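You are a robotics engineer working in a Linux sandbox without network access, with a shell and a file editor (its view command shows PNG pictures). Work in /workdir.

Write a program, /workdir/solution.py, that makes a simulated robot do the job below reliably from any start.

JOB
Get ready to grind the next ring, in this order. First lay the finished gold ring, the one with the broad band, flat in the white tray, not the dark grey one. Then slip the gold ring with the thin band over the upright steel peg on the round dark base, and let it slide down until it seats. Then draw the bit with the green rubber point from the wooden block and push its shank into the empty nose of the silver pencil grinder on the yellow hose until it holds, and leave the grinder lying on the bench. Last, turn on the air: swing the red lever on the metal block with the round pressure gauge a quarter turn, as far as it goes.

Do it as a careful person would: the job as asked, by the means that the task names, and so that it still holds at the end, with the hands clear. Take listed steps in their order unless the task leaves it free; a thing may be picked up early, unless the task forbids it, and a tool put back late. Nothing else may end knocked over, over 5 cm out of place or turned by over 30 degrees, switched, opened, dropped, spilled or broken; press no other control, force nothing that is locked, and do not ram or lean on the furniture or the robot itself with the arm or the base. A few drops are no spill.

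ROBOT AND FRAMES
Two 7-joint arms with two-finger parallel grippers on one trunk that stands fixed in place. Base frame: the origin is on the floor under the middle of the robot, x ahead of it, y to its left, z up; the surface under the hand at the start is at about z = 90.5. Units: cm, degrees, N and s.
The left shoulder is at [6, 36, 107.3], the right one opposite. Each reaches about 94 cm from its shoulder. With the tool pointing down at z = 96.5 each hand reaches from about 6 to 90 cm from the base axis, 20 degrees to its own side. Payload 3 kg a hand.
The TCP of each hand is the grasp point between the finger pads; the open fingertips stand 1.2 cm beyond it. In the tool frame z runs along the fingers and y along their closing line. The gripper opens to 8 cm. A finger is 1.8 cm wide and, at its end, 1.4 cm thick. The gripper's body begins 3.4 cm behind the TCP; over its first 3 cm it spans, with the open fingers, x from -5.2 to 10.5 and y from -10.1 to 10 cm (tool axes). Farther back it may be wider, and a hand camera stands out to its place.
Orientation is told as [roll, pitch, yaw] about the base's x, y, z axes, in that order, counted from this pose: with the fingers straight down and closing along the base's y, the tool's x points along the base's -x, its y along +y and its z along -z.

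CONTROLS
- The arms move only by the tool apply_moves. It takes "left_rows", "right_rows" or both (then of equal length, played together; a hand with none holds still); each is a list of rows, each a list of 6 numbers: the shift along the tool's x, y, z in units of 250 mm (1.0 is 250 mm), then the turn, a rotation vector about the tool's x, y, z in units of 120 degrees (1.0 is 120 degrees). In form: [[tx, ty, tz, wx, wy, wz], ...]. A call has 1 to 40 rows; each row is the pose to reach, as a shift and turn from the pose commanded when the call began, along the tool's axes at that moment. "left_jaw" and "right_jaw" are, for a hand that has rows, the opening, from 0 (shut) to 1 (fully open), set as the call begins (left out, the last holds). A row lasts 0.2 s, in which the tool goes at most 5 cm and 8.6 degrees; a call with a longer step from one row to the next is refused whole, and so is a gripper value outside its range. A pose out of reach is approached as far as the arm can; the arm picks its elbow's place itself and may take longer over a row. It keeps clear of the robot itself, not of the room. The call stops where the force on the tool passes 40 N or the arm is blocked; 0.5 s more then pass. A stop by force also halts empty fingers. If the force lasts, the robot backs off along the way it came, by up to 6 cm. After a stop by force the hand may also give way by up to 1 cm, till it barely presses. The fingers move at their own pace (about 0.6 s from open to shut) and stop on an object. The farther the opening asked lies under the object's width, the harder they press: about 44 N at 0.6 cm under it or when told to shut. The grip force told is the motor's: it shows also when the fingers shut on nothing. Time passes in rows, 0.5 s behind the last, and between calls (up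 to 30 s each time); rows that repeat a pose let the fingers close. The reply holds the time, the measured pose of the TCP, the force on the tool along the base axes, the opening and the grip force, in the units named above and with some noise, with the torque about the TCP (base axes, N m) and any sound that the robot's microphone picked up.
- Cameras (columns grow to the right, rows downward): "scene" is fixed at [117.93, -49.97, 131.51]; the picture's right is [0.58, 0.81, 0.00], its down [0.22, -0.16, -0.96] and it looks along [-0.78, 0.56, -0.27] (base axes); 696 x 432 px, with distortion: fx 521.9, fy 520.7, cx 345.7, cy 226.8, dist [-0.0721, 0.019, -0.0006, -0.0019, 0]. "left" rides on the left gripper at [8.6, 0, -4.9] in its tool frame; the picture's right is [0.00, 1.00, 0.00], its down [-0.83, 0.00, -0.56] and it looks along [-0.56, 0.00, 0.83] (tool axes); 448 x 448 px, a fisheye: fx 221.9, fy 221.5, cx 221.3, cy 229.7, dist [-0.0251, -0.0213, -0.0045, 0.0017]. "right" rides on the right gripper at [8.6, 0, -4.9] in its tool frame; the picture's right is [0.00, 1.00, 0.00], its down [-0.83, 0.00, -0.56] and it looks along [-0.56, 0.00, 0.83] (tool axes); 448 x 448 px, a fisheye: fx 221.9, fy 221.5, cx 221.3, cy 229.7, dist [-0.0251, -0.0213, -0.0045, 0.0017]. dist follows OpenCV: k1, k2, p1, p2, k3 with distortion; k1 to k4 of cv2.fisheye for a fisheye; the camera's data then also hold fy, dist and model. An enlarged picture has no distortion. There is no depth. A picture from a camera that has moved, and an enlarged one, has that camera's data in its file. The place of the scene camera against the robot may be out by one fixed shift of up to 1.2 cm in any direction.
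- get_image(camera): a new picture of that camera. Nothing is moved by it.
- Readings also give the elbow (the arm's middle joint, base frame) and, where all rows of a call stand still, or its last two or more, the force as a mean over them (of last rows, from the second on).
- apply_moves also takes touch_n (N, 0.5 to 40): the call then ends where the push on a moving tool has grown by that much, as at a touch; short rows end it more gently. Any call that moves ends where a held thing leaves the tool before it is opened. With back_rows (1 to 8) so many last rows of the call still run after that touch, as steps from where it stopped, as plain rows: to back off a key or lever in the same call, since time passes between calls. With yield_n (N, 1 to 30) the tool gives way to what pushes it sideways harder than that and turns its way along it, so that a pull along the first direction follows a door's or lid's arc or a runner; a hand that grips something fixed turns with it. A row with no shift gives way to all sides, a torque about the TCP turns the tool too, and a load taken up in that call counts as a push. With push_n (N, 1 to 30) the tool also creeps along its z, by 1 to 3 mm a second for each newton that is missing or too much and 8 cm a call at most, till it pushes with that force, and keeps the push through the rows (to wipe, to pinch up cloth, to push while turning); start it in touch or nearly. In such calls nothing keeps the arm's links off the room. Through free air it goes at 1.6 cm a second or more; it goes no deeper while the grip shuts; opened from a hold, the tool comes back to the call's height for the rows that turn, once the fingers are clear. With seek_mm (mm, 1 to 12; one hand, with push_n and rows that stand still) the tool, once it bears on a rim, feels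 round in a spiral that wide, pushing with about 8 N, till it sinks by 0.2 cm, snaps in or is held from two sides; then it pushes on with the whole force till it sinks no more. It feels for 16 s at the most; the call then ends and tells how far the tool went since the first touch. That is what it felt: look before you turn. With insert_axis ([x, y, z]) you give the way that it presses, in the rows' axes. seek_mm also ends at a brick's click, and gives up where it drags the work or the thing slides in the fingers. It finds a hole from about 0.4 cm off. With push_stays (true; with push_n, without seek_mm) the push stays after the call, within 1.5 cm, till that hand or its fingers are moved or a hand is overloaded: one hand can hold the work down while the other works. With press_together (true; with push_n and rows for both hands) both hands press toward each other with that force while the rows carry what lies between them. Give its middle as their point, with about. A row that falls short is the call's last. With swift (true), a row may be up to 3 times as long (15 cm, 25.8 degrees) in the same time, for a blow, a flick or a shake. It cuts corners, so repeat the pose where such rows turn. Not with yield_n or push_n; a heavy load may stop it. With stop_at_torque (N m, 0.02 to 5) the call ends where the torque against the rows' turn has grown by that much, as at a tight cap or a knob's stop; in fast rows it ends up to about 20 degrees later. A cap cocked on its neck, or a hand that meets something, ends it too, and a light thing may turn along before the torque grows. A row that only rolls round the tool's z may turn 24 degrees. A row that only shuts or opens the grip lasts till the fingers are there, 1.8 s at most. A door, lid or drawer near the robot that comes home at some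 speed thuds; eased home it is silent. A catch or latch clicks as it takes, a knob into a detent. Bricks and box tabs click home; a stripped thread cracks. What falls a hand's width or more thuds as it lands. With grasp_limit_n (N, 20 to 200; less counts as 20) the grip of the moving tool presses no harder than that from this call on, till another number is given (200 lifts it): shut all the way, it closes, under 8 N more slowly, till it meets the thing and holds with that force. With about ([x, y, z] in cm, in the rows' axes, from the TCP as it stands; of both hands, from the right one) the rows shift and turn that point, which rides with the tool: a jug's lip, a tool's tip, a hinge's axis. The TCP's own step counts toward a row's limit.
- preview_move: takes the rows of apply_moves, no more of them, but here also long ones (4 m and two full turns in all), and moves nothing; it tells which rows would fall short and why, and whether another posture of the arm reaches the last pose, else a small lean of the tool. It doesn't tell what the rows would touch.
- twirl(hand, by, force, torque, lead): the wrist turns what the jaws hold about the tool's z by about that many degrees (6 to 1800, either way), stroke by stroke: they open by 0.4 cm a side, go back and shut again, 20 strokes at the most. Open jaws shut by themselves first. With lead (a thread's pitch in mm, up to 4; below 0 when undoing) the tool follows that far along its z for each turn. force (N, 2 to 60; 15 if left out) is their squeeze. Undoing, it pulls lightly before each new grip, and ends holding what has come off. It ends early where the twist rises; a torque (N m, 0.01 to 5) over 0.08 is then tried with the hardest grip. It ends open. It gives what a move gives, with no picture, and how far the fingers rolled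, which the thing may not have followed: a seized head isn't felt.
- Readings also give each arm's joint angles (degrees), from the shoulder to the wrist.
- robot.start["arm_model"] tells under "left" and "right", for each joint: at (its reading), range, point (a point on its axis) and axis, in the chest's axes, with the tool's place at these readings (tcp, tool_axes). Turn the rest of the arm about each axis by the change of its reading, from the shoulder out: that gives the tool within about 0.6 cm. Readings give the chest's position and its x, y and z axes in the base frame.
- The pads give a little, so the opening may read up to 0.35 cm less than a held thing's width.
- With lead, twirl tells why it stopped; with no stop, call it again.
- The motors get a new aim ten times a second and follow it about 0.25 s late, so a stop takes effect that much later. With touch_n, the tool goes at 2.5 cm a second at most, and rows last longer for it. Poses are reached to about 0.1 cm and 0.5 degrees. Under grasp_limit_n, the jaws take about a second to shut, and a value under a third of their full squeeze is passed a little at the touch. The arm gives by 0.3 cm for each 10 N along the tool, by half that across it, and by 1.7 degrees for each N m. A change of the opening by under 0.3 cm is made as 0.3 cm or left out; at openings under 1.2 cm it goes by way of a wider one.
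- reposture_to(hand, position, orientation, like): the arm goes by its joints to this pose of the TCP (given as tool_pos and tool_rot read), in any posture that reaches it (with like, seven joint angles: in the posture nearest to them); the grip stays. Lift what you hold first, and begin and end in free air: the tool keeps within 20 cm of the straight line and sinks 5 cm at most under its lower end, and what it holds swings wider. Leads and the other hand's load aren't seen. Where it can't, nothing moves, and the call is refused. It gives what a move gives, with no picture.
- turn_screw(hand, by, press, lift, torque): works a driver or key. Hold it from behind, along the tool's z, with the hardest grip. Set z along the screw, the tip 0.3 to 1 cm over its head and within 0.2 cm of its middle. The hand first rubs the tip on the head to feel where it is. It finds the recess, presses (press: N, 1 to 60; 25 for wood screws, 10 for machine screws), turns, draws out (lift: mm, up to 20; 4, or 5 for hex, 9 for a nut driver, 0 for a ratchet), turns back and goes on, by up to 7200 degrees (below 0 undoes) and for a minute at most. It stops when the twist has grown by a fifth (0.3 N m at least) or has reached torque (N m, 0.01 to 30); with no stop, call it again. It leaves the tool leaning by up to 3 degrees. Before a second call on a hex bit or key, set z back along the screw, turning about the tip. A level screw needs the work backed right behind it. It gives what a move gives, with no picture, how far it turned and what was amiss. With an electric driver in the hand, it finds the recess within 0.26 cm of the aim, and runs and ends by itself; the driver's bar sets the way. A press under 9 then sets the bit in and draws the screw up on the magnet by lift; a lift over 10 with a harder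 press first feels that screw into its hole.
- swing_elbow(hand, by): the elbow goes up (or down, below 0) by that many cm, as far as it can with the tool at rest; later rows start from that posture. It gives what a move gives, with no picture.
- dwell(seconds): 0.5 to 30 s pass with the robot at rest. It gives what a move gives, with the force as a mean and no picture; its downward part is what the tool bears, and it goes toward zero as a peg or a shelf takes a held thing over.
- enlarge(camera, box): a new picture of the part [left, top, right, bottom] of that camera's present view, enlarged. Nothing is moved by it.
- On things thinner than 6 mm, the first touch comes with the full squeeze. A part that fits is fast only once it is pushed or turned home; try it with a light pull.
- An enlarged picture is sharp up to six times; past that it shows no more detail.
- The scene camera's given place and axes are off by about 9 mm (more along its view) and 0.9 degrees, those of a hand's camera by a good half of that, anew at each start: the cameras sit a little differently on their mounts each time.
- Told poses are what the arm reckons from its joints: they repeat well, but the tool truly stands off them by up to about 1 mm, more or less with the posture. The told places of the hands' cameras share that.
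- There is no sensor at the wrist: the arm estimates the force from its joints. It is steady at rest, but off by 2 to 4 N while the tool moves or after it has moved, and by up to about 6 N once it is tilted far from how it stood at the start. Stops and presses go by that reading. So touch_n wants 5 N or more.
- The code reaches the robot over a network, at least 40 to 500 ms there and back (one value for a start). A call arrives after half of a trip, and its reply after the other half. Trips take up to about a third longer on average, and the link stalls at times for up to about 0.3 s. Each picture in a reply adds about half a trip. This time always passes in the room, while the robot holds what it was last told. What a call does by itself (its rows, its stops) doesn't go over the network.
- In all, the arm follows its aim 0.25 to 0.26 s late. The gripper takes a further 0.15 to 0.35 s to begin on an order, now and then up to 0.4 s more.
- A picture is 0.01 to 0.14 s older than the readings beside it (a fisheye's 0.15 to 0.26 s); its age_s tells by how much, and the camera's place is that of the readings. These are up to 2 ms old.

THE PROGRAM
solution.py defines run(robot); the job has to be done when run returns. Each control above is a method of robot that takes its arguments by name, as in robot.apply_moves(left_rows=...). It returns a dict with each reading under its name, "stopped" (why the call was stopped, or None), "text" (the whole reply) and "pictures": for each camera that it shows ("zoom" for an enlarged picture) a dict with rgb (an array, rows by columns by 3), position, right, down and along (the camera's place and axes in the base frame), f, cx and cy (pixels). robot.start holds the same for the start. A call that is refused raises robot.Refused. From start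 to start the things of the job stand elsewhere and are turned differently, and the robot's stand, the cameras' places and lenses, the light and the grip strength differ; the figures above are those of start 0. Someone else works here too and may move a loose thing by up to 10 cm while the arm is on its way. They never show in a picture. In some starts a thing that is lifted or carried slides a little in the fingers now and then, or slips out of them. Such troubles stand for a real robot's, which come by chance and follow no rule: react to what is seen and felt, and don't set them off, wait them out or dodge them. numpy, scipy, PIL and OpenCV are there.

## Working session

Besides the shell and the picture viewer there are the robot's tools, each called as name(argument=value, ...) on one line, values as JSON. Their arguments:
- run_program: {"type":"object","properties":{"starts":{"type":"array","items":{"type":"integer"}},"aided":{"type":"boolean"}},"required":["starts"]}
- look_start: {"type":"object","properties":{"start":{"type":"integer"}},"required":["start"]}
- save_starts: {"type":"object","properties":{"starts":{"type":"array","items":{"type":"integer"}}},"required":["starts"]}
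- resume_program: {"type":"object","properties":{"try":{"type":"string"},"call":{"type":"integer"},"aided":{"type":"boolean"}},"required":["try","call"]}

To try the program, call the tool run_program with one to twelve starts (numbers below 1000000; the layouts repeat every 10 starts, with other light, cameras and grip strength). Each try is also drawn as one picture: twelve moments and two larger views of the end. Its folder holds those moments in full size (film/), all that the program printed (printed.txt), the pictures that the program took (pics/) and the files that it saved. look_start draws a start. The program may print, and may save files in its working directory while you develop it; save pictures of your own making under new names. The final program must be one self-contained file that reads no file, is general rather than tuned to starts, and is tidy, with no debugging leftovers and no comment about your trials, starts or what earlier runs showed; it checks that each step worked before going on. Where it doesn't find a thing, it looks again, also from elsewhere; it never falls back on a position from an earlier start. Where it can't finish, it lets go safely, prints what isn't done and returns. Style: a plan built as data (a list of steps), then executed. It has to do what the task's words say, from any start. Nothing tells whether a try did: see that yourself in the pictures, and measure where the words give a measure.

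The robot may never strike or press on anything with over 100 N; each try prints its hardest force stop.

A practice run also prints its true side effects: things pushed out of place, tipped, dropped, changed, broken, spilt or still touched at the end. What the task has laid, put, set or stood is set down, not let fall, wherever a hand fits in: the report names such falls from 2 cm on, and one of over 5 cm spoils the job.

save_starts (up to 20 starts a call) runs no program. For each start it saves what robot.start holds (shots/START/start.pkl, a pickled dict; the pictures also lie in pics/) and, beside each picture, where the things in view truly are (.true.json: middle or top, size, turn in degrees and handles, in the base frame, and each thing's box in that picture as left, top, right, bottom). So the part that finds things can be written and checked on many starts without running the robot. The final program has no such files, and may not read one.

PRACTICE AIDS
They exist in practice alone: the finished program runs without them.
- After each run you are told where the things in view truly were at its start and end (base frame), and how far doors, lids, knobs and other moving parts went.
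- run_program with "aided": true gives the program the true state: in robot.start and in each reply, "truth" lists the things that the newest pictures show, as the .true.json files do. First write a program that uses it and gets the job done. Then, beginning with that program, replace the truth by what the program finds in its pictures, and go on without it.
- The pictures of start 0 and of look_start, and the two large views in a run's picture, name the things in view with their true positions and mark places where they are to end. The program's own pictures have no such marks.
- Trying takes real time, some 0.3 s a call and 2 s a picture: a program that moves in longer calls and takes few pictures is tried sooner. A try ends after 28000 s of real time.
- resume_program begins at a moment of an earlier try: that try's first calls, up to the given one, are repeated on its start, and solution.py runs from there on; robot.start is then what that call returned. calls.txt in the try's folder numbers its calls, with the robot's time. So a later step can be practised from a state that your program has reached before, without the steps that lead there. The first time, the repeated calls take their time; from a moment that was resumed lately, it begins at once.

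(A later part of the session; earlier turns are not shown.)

View /workdir/v/a.png

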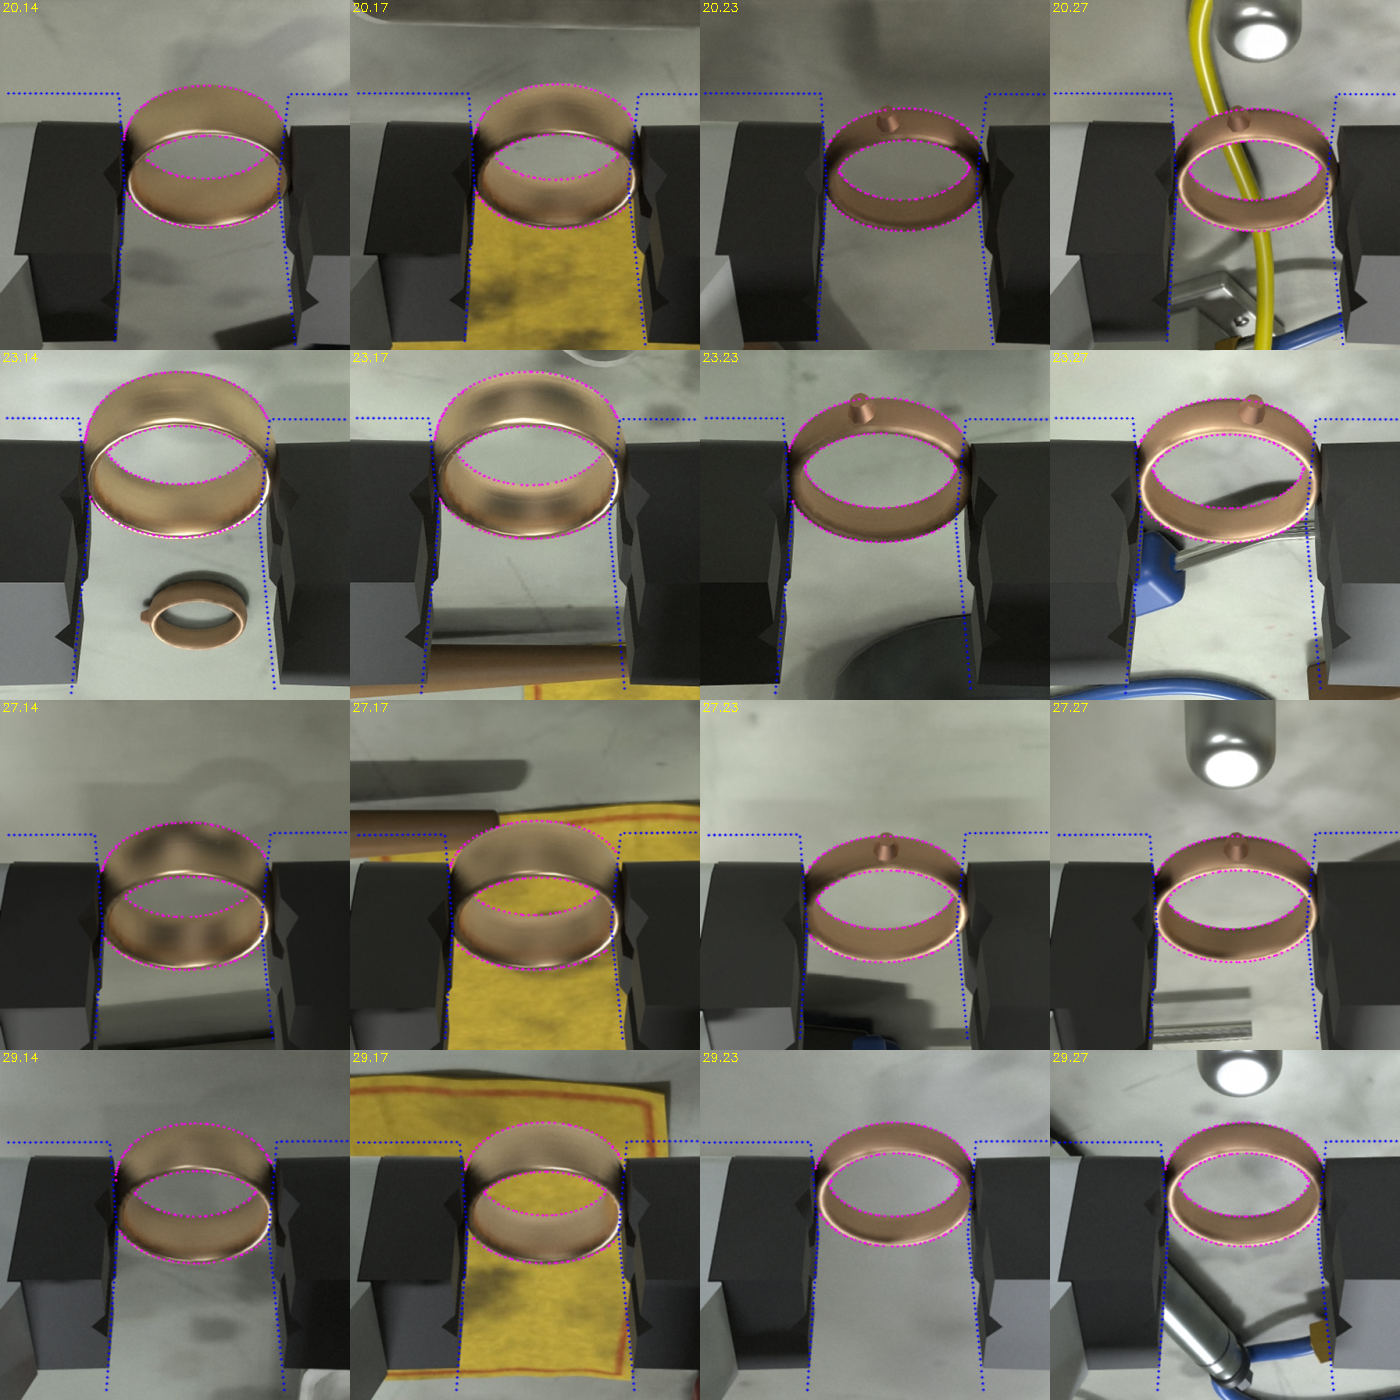

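```bash
cd /workdir; ls; ls src dev runs; for f in src/00_head.py src/10_view.py src/15_hand.py; do echo "#### $f"; cat $f; done
```

```text
dev
pics
runs
shots
solution.py
src
start0
v
dev:
cal004.pkl
dbg.py
e1.py
e2.py
e3.py
e4.py
e5.py
e6.py
e7.py
e8.py
e9.py
env.py
lib0.py
mk.sh
mont.py
show.py
t2.py
t3.py
t_cal.py
t_cal2.py
t_ring.py
t_ring2.py

runs:
002_start1
003_start0
004_start0
004_start1
004_start2
004_start3
004_start7
004_start8
005_start0
006_start0
007_start0
008_start0
009_start0
010_start1
011_start0
012_start0
013_start20
014_start21
014_start22
014_start23
014_start24
014_start25
014_start26
014_start27
014_start28
014_start29

src:
00_head.py
10_view.py
15_hand.py
20_calib.py
30_fit.py
35_shapes.py
#### src/00_head.py
import cv2
import numpy as np
from scipy.optimize import least_squares, minimize
from scipy.spatial.transform import Rotation

BENCH_Z = 90.5

#### src/10_view.py
# ---------------------------------------------------------------- geometry

UP = np.array([0.0, 0.0, 1.0])
FINGERS_DOWN = np.diag([-1.0, 1.0, -1.0])


def unit(v):
    v = np.asarray(v, float)
    return v / np.linalg.norm(v, axis=-1, keepdims=True)


def spin(axis, degrees):
    return Rotation.from_rotvec(unit(axis) * degrees, degrees=True).as_matrix()


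def facing(yaw=0.0, lean=0.0, roll=0.0):
    """Tool axes with the fingers leaning `lean` degrees towards the heading `yaw`."""
    return Rotation.from_euler("xyz", [roll, -lean, yaw], degrees=True).as_matrix() @ FINGERS_DOWN


def heading(v):
    return float(np.degrees(np.arctan2(v[1], v[0])))


def along(yaw):
    return np.array([np.cos(np.radians(yaw)), np.sin(np.radians(yaw)), 0.0])


def wrap(degrees, period=360.0):
    return (degrees + period / 2) % period - period / 2


def angle_between(a, b):
    return float(np.degrees(np.arccos(np.clip(unit(a) @ unit(b), -1, 1))))


def across(axis):
    """Two unit vectors square to `axis` and to each other."""
    a = unit(np.cross(axis, UP if abs(axis[2]) < 0.9 else [1.0, 0.0, 0.0]))
    return a, np.cross(axis, a)


def at_height(point, z):
    return np.array([point[0], point[1], z], float)


def apart(a, b):
    """Distance on the bench's plan."""
    return float(np.hypot(a[0] - b[0], a[1] - b[1]))


# ---------------------------------------------------------------- pictures

class View:
    """A picture with its camera; `mount` corrects the camera's told place and axes, `cast` is the bench's tone in it."""

    def __init__(self, picture, mount=None, cast=0.0):
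        self.picture, self.cast, self._slopes = picture, cast, {}
        self.rgb = picture["rgb"]
        self.focal = np.array([picture["f"], picture.get("fy", picture["f"])], float)
        self.middle = np.array([picture["cx"], picture["cy"]], float)
        self.fisheye = picture["dist"] if picture.get("model") == "fisheye" else None
        told = np.array([picture[k] for k in ("right", "down", "along")], float)
        mount = np.zeros(6) if mount is None else mount
        self.eye = np.array(picture["position"], float) + mount[:3] @ told
        self.axes = Rotation.from_rotvec(mount[3:], degrees=True).as_matrix() @ told

    def _stretch(self, angle):
        return np.polyval([*self.fisheye[::-1], 1.0], angle * angle)

    def project(self, points):
        local = (np.asarray(points, float) - self.eye) @ self.axes.T
        if self.fisheye is None:
            return local[..., :2] / np.maximum(local[..., 2:], 1e-6) * self.focal + self.middle
        side = np.maximum(np.hypot(local[..., 0], local[..., 1]), 1e-9)
        angle = np.minimum(np.arctan2(side, local[..., 2]), 1.4)
        return local[..., :2] * (angle * self._stretch(angle) / side)[..., None] * self.focal + self.middle

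    def rays(self, pixels):
        flat = (np.asarray(pixels, float) - self.middle) / self.focal
        if self.fisheye is None:
            return unit(np.concatenate([flat, np.ones_like(flat[..., :1])], -1) @ self.axes)
        bent = np.maximum(np.linalg.norm(flat, axis=-1, keepdims=True), 1e-9)
        angle = bent
        for _ in range(10):
            angle = bent / self._stretch(angle)
        return np.concatenate([flat * np.sin(angle) / bent, np.cos(angle)], -1) @ self.axes

    def on_level(self, pixels, z):
        """Where the rays through these pixels meet the level plane at height z."""
        rays = self.rays(pixels)
        return self.eye + rays * (z - self.eye[2]) / np.minimum(rays[..., 2:], -1e-3)

    def shows(self, pixels, margin=2):
        """Whether pixels lie in the picture; in a whole fisheye, also clear of the hand's own parts."""
        u, v = pixels[..., 0], pixels[..., 1]
        rows, columns = self.rgb.shape[:2]
        inside = (u >= margin) & (u < columns - margin) & (v >= margin) & (v < rows - margin)
        if self.fisheye is not None:
            radius = np.linalg.norm((pixels - self.middle) / self.focal, axis=-1)
            inside &= (radius < 0.97) & (v < self.middle[1] + 0.2 * self.focal[1])
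        return inside

    def slopes(self, colour, scale):
        """Slopes of a colour's tint and of the brightness, along rows, then columns; a clean step gives its height."""
        if (colour, scale) not in self._slopes:
            smooth = blur(np.dstack([tint(colour, self.rgb, self.cast), tones(self.rgb)[..., 2]]), scale)
            down, right = np.gradient(smooth, axis=(0, 1))
            self._slopes[colour, scale] = np.dstack([right, down]) * np.float32(2.5 * np.hypot(scale, 1))
        return self._slopes[colour, scale]

    def sample(self, points):
        """Colours at an array of points in the room, and which of them the picture shows."""
        pixels = self.project(points).astype(np.float32)
        colours = cv2.remap(self.rgb, pixels[..., 0], pixels[..., 1], cv2.INTER_CUBIC, borderMode=cv2.BORDER_REPLICATE)
        return colours, self.shows(pixels)


class Plan:
    """A level grid at height z, on which pictures are laid out as if seen from straight above."""

    def __init__(self, middle, half, cell, z):
        self.cell, self.z = cell, z
        half = np.broadcast_to(half, 2)
        self.corner = np.array(middle[:2], float) - half
        self.shape = tuple(int(round(2 * h / cell)) + 1 for h in half)
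        rows, columns = np.indices(self.shape)
        self.points = self.point(np.stack([columns, rows], -1))

    def point(self, pixels):
        xy = self.corner + np.asarray(pixels, float)[..., ::-1] * self.cell
        return np.concatenate([xy, np.full_like(xy[..., :1], self.z)], -1)

    def pixel(self, points):
        return ((np.asarray(points, float)[..., :2] - self.corner) / self.cell)[..., ::-1]

    def draw(self, view):
        return view.sample(self.points)


def blur(image, sigma):
    return cv2.GaussianBlur(np.asarray(image, np.float32), (0, 0), sigma)


def disc(radius):
    size = 2 * int(round(radius)) + 1
    return cv2.getStructuringElement(cv2.MORPH_ELLIPSE, (size, size))


def shrunk(mask, radius):
    return cv2.erode(mask.astype(np.uint8), disc(radius), borderValue=0) > 0


def grown(mask, radius):
    return cv2.dilate(mask.astype(np.uint8), disc(radius)) > 0


def ramp(values, low, high):
    return np.clip((values - low) / (high - low), 0, 1)


def tones(rgb):
    """Red over green, green over blue, and brightness, all as logarithms."""
    logs = np.log(np.asarray(rgb, np.float32) + 6)
    return np.stack([logs[..., 0] - logs[..., 1], logs[..., 1] - logs[..., 2], logs.mean(-1)], -1)


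def tint(name, rgb, cast):
    """How well each pixel fits a named colour, from 0 to 1, judged against the bench's own tone."""
    red, yellow, light = np.moveaxis(tones(rgb) - np.float32(cast), -1, 0)
    if name == "gold":
        return ramp(red, 0.02, 0.17) * ramp(red, 0.6, 0.4) * ramp(yellow, 0.75, 0.5) * ramp(yellow, -0.06, 0.06)
    if name == "green":
        return ramp(red, -0.08, -0.5) * ramp(yellow, 0.0, 0.2)
    if name == "red":
        return ramp(red, 0.15, 0.8) * ramp(yellow, 0.4, 0.2)
    if name == "yellow":
        return ramp(yellow, 0.3, 0.9) * ramp(np.abs(red), 0.4, 0.25)
    return ramp(light, -0.3, -1.3) * ramp(np.hypot(red, yellow), 0.7, 0.4)


#### src/15_hand.py
# ---------------------------------------------------------------- the hands

CAMERA_PLACE = np.array([8.6, 0.0, -4.9])
CAMERA_AXES = np.array([[0.0, 1.0, 0.0], [-0.827, 0.0, -0.5622], [-0.5622, 0.0, 0.827]])


class Setback(Exception):
    """A step didn't work out this time."""


class Hand:
    """One arm with its gripper and camera. Poses are kept in the frame of that camera's pictures."""

    def __init__(self, robot, side, readings):
        self.robot, self.side, self.readings = robot, side, readings
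        self.lens = robot.start["pictures"][side]
        self.mount = np.zeros(6)
        self.agree_with(self.lens)

    def reading(self, name):
        return np.array(self.readings[f"{self.side}_{name}"], float)

    def told_axes(self):
        return Rotation.from_euler("xyz", self.reading("tool_rot"), degrees=True).as_matrix() @ FINGERS_DOWN

    def agree_with(self, picture):
        told = View(picture)
        axes = Rotation.from_matrix(told.axes.T @ CAMERA_AXES).as_matrix()
        self.shift = told.eye - axes @ CAMERA_PLACE - self.reading("tool_pos")
        self.twist = axes @ self.told_axes().T

    @property
    def place(self):
        return self.reading("tool_pos") + self.shift

    @property
    def axes(self):
        return self.twist @ self.told_axes()

    @property
    def width(self):
        return float(self.reading("width"))

    @property
    def force(self):
        return self.reading("wrist_force")

    def to_tool(self, points):
        return (np.asarray(points, float) - self.place) @ self.axes

    def from_tool(self, points):
        return self.place + np.asarray(points, float) @ self.axes.T

    def rows(self, poses, stride=4.0, turn=7.5):
        """Rows through these (place, axes) poses; axes of None stay as they are."""
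        rows, place, axes = [], self.place, self.axes
        for goal, goal_axes in poses:
            goal_axes = axes if goal_axes is None else goal_axes
            swing = Rotation.from_matrix(axes.T @ goal_axes).as_rotvec(degrees=True)
            count = int(max(1, np.ceil(np.linalg.norm(goal - place) / stride), np.ceil(np.linalg.norm(swing) / turn)))
            for part in np.arange(1, count + 1) / count:
                turned = Rotation.from_matrix(self.axes.T @ axes) * Rotation.from_rotvec(swing * part, degrees=True)
                shift = self.to_tool(place + (goal - place) * part)
                rows.append([*(shift / 25).tolist(), *(turned.as_rotvec(degrees=True) / 120).tolist()])
            place, axes = np.asarray(goal, float), goal_axes
        return rows

    def play(self, rows, opening=None, **options):
        options[f"{self.side}_rows"] = rows
        if opening is not None:
            options[f"{self.side}_jaw"] = opening / 8
        reply = self.robot.apply_moves(**options)
        self.readings.update(reply)
        return reply

    def move(self, place, axes=None, stride=4.0, turn=7.5, opening=None, **options):
        """A straight move; returns why it stopped early, if it did."""
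        while True:
            rows = self.rows([(np.asarray(place, float), axes)], stride, turn)
            stopped = self.play(rows[:38] + rows[:38][-1:], opening, **options)["stopped"]
            if stopped or len(rows) <= 38:
                return stopped

    def grip(self, opening, **options):
        self.play([[0.0] * 6] * 3, opening, **options)

    def take_picture(self, box=None):
        if box is None:
            picture = self.robot.get_image(camera=self.side)["pictures"][self.side]
        else:
            picture = self.robot.enlarge(camera=self.side, box=box)["pictures"]["zoom"]
        self.agree_with(picture)
        return View(picture, self.mount)

    def camera(self, place=None, axes=None):
        """The whole fisheye's geometry with the tool at this pose."""
        place, axes = (self.place, self.axes) if place is None else (place, axes)
        right, down, ahead = CAMERA_AXES @ axes.T
        return View({**self.lens, "position": place + axes @ CAMERA_PLACE, "right": right, "down": down, "along": ahead},
                    self.mount)

    def look(self, point, radius):
        """An enlarged picture of what lies within `radius` of a point."""
        camera = self.camera()
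        size = camera.rgb.shape[0]
        half = int(np.clip(camera.focal[0] * np.arctan2(radius, np.linalg.norm(point - camera.eye)), 24, 125))
        u, v = np.clip(np.round(camera.project(point)), half, size - half).astype(int).tolist()
        return self.take_picture([u - half, v - half, u + half, v + half])
```

```bash
cd /workdir; for f in src/20_calib.py src/30_fit.py src/35_shapes.py dev/env.py dev/dbg.py dev/mk.sh; do echo "#### $f"; cat $f; done
```

```text
#### src/20_calib.py
# ---------------------------------------------------------------- where a hand's camera really sits

def texture(plan, view):
    colours, shown = plan.draw(view)
    grey = tones(colours)[..., 2]
    return np.clip(blur(grey, 1.0) - blur(grey, 6.0), -0.12, 0.12), shown


def matched_marks(plan, views, reach):
    """Marks on the bench that several views share: rows of (mark, view, pixel column, pixel row)."""
    half = 14
    layers = [texture(plan, view) for view in views]
    usable = [shrunk(shown, half + reach + 2) for _, shown in layers]
    rows, mark = [], 0
    for first, (layer, _) in enumerate(layers):
        corners = cv2.goodFeaturesToTrack(layer, 120, 0.003, 14, mask=usable[first].astype(np.uint8), blockSize=11)
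        for u, v in ([] if corners is None else corners[:, 0].astype(int)):
            patch = layer[v - half:v + half + 1, u - half:u + half + 1]
            seen = [(first, np.array([u, v], float))]
            for other, (image, _) in enumerate(layers):
                wide = half + reach
                window = image[max(v - wide, 0):v + wide + 1, max(u - wide, 0):u + wide + 1]
                if other == first or not usable[other][v, u] or window.shape != (2 * wide + 1,) * 2:
                    continue
                score = cv2.matchTemplate(window, patch, cv2.TM_CCOEFF_NORMED)
                j, i = np.unravel_index(score.argmax(), score.shape)
                if score[j, i] > 0.8 and 0 < i < 2 * reach and 0 < j < 2 * reach:
                    offset = [i + peak_offset(score[j, i - 1:i + 2]), j + peak_offset(score[j - 1:j + 2, i])]
                    seen.append((other, np.array([u, v]) + offset - reach))
            if len(seen) > 2:
                rows += [(mark, k, *views[k].project(plan.point(pixel))) for k, pixel in seen]
                mark += 1
    return np.array(rows).reshape(-1, 4)


def peak_offset(three):
    bend = three[0] - 2 * three[1] + three[2]
    return 0.5 * (three[0] - three[2]) / bend if bend < 0 else 0.0


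def fit_mount(pictures, middle):
    """The camera's shift and turn on its mount, and the bench's height, that make all pictures agree."""
    guess = np.r_[np.zeros(6), BENCH_Z]
    prior, spread = guess.copy(), np.array([0.7, 0.7, 1.2, 0.6, 0.6, 0.6, 0.3])
    for reach in (24, 10, 5):
        plan = Plan(middle, 22.0, 0.1, guess[6])
        rows = matched_marks(plan, [View(p, guess[:6]) for p in pictures], reach)
        if len(rows) < 60:
            return None
        marks, owners = rows[:, 0].astype(int), rows[:, 1].astype(int)
        counts = np.bincount(marks)

        def misses(x):
            spots = np.zeros((len(rows), 2))
            for k, picture in enumerate(pictures):
                spots[owners == k] = View(picture, x[:6]).on_level(rows[owners == k, 2:], x[6])[:, :2]
            means = np.stack([np.bincount(marks, spots[:, i]) / counts for i in (0, 1)], -1)
            return np.r_[(spots - means[marks]).ravel() / 0.03, (x - prior) / spread]

        for scale in (10.0, 3.0, 1.0):
            guess = least_squares(misses, guess, loss="cauchy", f_scale=scale).x
    return guess[:6], float(guess[6]), float(np.median(np.abs(misses(guess))) * 0.03)


def bench_tone(views, middle):
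    plan = Plan(middle, 8.0, 0.5, BENCH_Z)
    return np.median(np.concatenate([tones(colours[shown]) for colours, shown in map(plan.draw, views)]), 0)


#### src/30_fit.py
# ---------------------------------------------------------------- fitting a shape's outline to pictures
# A shape is a function from its parameters to a list of parts (sections, colour). The sections are an array of
# cross-sections, each a ring of points; what lies between two neighbours is convex. The colour is one of tint's
# names, "steel" for a part known by its edges alone, or None for a part that only hides those before it in the list.

def hulls(pixels):
    """For each two neighbouring sections, the indices of their outline's corners among all the part's points."""
    count = pixels.shape[1]
    return [cv2.convexHull(pixels[k:k + 2].reshape(-1, 2).astype(np.float32), returnPoints=False)[:, 0] + k * count
            for k in range(len(pixels) - 1)]


def silhouette(view, sections):
    pixels = np.clip(view.project(sections), -2000, 2000)
    mask = np.zeros(view.rgb.shape[:2], np.uint8)
    for hull in hulls(pixels):
        cv2.fillConvexPoly(mask, np.round(pixels.reshape(-1, 2)[hull] * 16).astype(np.int32), 1, shift=4)
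    return mask > 0


def lookup(image, pixels):
    pixels = np.atleast_3d(pixels.T).T.astype(np.float32)
    return cv2.remap(image, pixels[..., 0], pixels[..., 1], cv2.INTER_LINEAR)


class Outline:
    """Evenly spaced points on the visible outline of one part in one view."""

    def __init__(self, view, parts, number, spacing=5.0):
        self.view, self.number, self.colour = view, number, parts[number][1]
        pixels = view.project(parts[number][0])
        flat, corners = pixels.reshape(-1, 2), hulls(pixels)
        first, last = np.concatenate(corners), np.concatenate([np.roll(hull, -1) for hull in corners])
        lengths = np.clip(np.linalg.norm(flat[last] - flat[first], axis=1), 1e-6, 600)
        ends = np.cumsum(lengths)
        marks = np.arange(0, ends[-1], spacing)
        side = np.searchsorted(ends, marks, "right")
        first, last, share = first[side], last[side], 1 - ((ends[side] - marks) / lengths[side])[:, None]
        points = flat[first] * (1 - share) + flat[last] * share
        normals = unit((flat[last] - flat[first])[:, ::-1] * [1, -1] + 1e-9)
        own = silhouette(view, parts[number][0]).astype(np.float32)
        free = (lookup(own, points + 1.8 * normals)[0] < 0.5) & view.shows(points, 4)
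        for sections, _ in parts[number + 1:]:
            free &= lookup(grown(silhouette(view, sections), 3).astype(np.float32), points)[0] < 0.5
        self.first, self.last, self.share, self.normals = first[free], last[free], share[free], normals[free]

    def pixels(self, parts):
        points = parts[self.number][0].reshape(-1, 3)
        return self.view.project(points[self.first] * (1 - self.share) + points[self.last] * self.share)

    def steps(self, pixels, scale):
        """How much the part's colour, and the brightness, change across the outline at these pixels."""
        slopes = lookup(self.view.slopes(self.colour, scale), pixels)
        rise = slopes[..., :2] * self.normals[:, :1] + slopes[..., 2:] * self.normals[:, 1:]
        return -rise[..., 0], np.abs(rise[..., 1])

    def strength(self, pixels, scale):
        colour, light = self.steps(pixels, scale)
        if self.colour == "steel":
            return np.log1p(np.minimum(light, 0.8) / 0.1)
        return 1.6 * np.log1p(np.maximum(colour, 0) / 0.3) + 0.4 * np.log1p(np.minimum(light, 0.8) / 0.1)


def fit_outline(shape, start, spread, views, coarsest=12.0):
    """The parameters, near `start` by about `spread`, whose outline lies best on the pictures' edges, and the share
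    of the outline that has an edge under it. The search narrows from `coarsest` pixels to a fraction of one."""
    start, spread = np.array(start, float), np.array(spread, float)
    best, chance = start, np.random.default_rng(0)
    for width in np.geomspace(coarsest, 0.6, 7):
        parts = shape(best)
        outlines = [Outline(view, parts, k) for view in views for k, (_, colour) in enumerate(parts) if colour]
        outlines = [outline for outline in outlines if len(outline.normals)]
        if sum(len(outline.normals) for outline in outlines) < 12:
            return best, 0.0
        nudged = [shape(best + nudge) for nudge in np.diag(spread * 0.01)]
        pixels = [outline.pixels(parts) for outline in outlines]
        motion = [np.stack([o.pixels(n) - p for n in nudged]) * 100 for o, p in zip(outlines, pixels)]
        outward = np.concatenate([(m * o.normals).sum(-1) for m, o in zip(motion, outlines)], 1)
        stiffness = outward @ outward.T / outward.shape[1] / width ** 2 + np.eye(len(start))
        tries = chance.multivariate_normal(np.zeros(len(start)), np.linalg.inv(stiffness), 1200) * 0.8
        scale = max(0.8, round(0.35 * width))
        score = sum(o.strength(p + np.tensordot(tries, m, 1), scale).sum(1) for o, p, m in zip(outlines, pixels, motion))
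        score = 150 * score / outward.shape[1] - 0.5 * ((tries + (best - start) / spread) ** 2).sum(1)
        weights = np.exp(score - score.max())
        best = best + spread * (weights @ tries) / weights.sum()
    backed = []
    for outline in outlines:
        near = outline.pixels(shape(best)) + np.arange(-2, 3)[:, None, None] * outline.normals
        colour, light = outline.steps(near, 1)
        backed.append((light > 0.08 if outline.colour == "steel" else colour > 0.2).any(0))
    return best, float(np.concatenate(backed).mean())


#### src/35_shapes.py
# ---------------------------------------------------------------- the shapes of the things (cm)

BROAD_BAND, THIN_BAND = 0.64, 0.385


def turned(origin, axis, profile, sides=32):
    """Sections of a turned part; the profile holds (distance along the axis, radius)."""
    axis, profile = unit(axis), np.array(profile, float)
    a, b = across(axis)
    angles = np.linspace(0, 2 * np.pi, sides, endpoint=False)[:, None]
    return origin + profile[:, :1, None] * axis + profile[:, 1:, None] * (np.cos(angles) * a + np.sin(angles) * b)


def ring_sections(middle, axis, band):
    angles = np.linspace(0, 2 * np.pi, 12, endpoint=False)
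    squared = [np.sign(v) * np.abs(v) ** (2 / 3) for v in (np.sin(angles), np.cos(angles))]
    sections = turned(middle, axis, np.stack([band / 2 * squared[0], 0.9 + 0.097 * squared[1]], 1), 40).swapaxes(0, 1)
    return np.concatenate([sections, sections[:1]])


def block(middle, axes, half):
    corners = np.array([[[x, y, z] for y, z in ((-1, -1), (-1, 1), (1, 1), (1, -1))] for x in (-1, 1)])
    return middle + (corners * half) @ axes.T


def finger_parts(place, axes, opening):
    return [(block(place + axes @ [0, side * (opening / 2 + 0.7), 0.2], axes, [0.9, 0.7, 1.05]), None) for side in (-1, 1)]


#### dev/env.py
import glob,pickle,sys,time,json
for f in sorted(glob.glob('/workdir/src/[0-8]*.py')): exec(compile(open(f).read(),f,'exec'))
sys.path.insert(0,'/workdir/dev'); from show import sheet
np.set_printoptions(suppress=True,precision=2,linewidth=200)
import os
def load(pattern='runs/01[34]*'):
    out={}
    for d in sorted(glob.glob(pattern)):
        if not os.path.exists(d+'/shots.pkl'): continue
        sh=pickle.load(open(d+'/shots.pkl','rb')); s=int(d.split('start')[-1])
        cal=pickle.load(open(d+'/cal.pkl','rb')) if os.path.exists(d+'/cal.pkl') else {}
        for i,x in enumerate(sh):
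            x['id']=f'{s}.{i}'; x['T']={q['name']+('.top' if 'top' in q else ''):q for q in x['truth'] or []}
            x['view']=View(x['pic'],*([cal[x['side']][0],cal[x['side']][3]] if x['side'] in cal and len(cal[x['side']])>3 else [])); x['dir']=d
        out[s]=sh
    return out
def overlay(view,parts,up=1):
    im=cv2.resize(view.rgb,None,fx=up,fy=up,interpolation=cv2.INTER_CUBIC).copy()
    for k,(sec,c) in enumerate(parts):
        o=Outline(view,parts,k,spacing=7/up)
        for p in (o.pixels(parts) if len(o.normals) else []): cv2.circle(im,tuple(np.round(((p+.5)*up-.5)*16).astype(int).tolist()),16,(0,0,255) if c is None else (255,0,255),-1,cv2.LINE_AA,4)
    return im
#### dev/dbg.py
import pickle
class Spy:
    """dev only: records calls and replies"""
    def __init__(s,robot): s._r=robot; s.start=robot.start; s.Refused=robot.Refused; s.log=[('start',{},robot.start)]; s.truth={}; s.f=open('dbg.txt','w'); s._t(robot.start)
    def _t(s,rep):
        for t in rep.get('truth') or []: s.truth[t['name']+('.top' if 'top' in t else '')]=t
    def __getattr__(s,n):
        def call(**kw):
            rep=getattr(s._r,n)(**kw); s.log.append((n,kw,rep)); s._t(rep)
            if n not in('get_image','enlarge','preview_move'):
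                hs=[h for h in('left','right') if h+'_rows' in kw or kw.get('hand')==h] or ['left','right']
                s.say(len(s.log)-1,n,{k:(v if 'rows' not in k or k=='back_rows' else len(v)) for k,v in kw.items()},*[f"{rep[h+'_tool_pos']} {rep[h+'_tool_rot']} F{rep[h+'_wrist_force']} w{rep[h+'_width']} g{rep[h+'_gripper_force']}" for h in hs],rep['stopped'] or '',rep.get('heard',''),'t',rep['time_s'])
            else: s.say(len(s.log)-1,n,kw if n!='preview_move' else rep['text'][:300])
            return rep
        return call
    def say(s,*a): print(*a,file=s.f,flush=True)
    def save(s): pickle.dump(s.log,open('log.pkl','wb'))
def run(robot):
    spy=Spy(robot)
    if 'left' not in robot.start.get('pictures',{}) or 'right' not in robot.start.get('pictures',{}):
        st=dict(robot.start)
        if 'left_tool_pos' not in st: st.update(robot.dwell(seconds=0.5))
        st['pictures']={c:robot.get_image(camera=c)['pictures'][c] for c in ('left','right','scene')}; spy.start=st
    np.set_printoptions(suppress=True,precision=3,linewidth=200)
    try: run0(spy)
    finally: spy.save()
#### dev/mk.sh
#!/bin/bash
# dev build: library + experiment + spy
cd /workdir; cat src/[0-8]*.py "$@" dev/dbg.py > solution.py
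```

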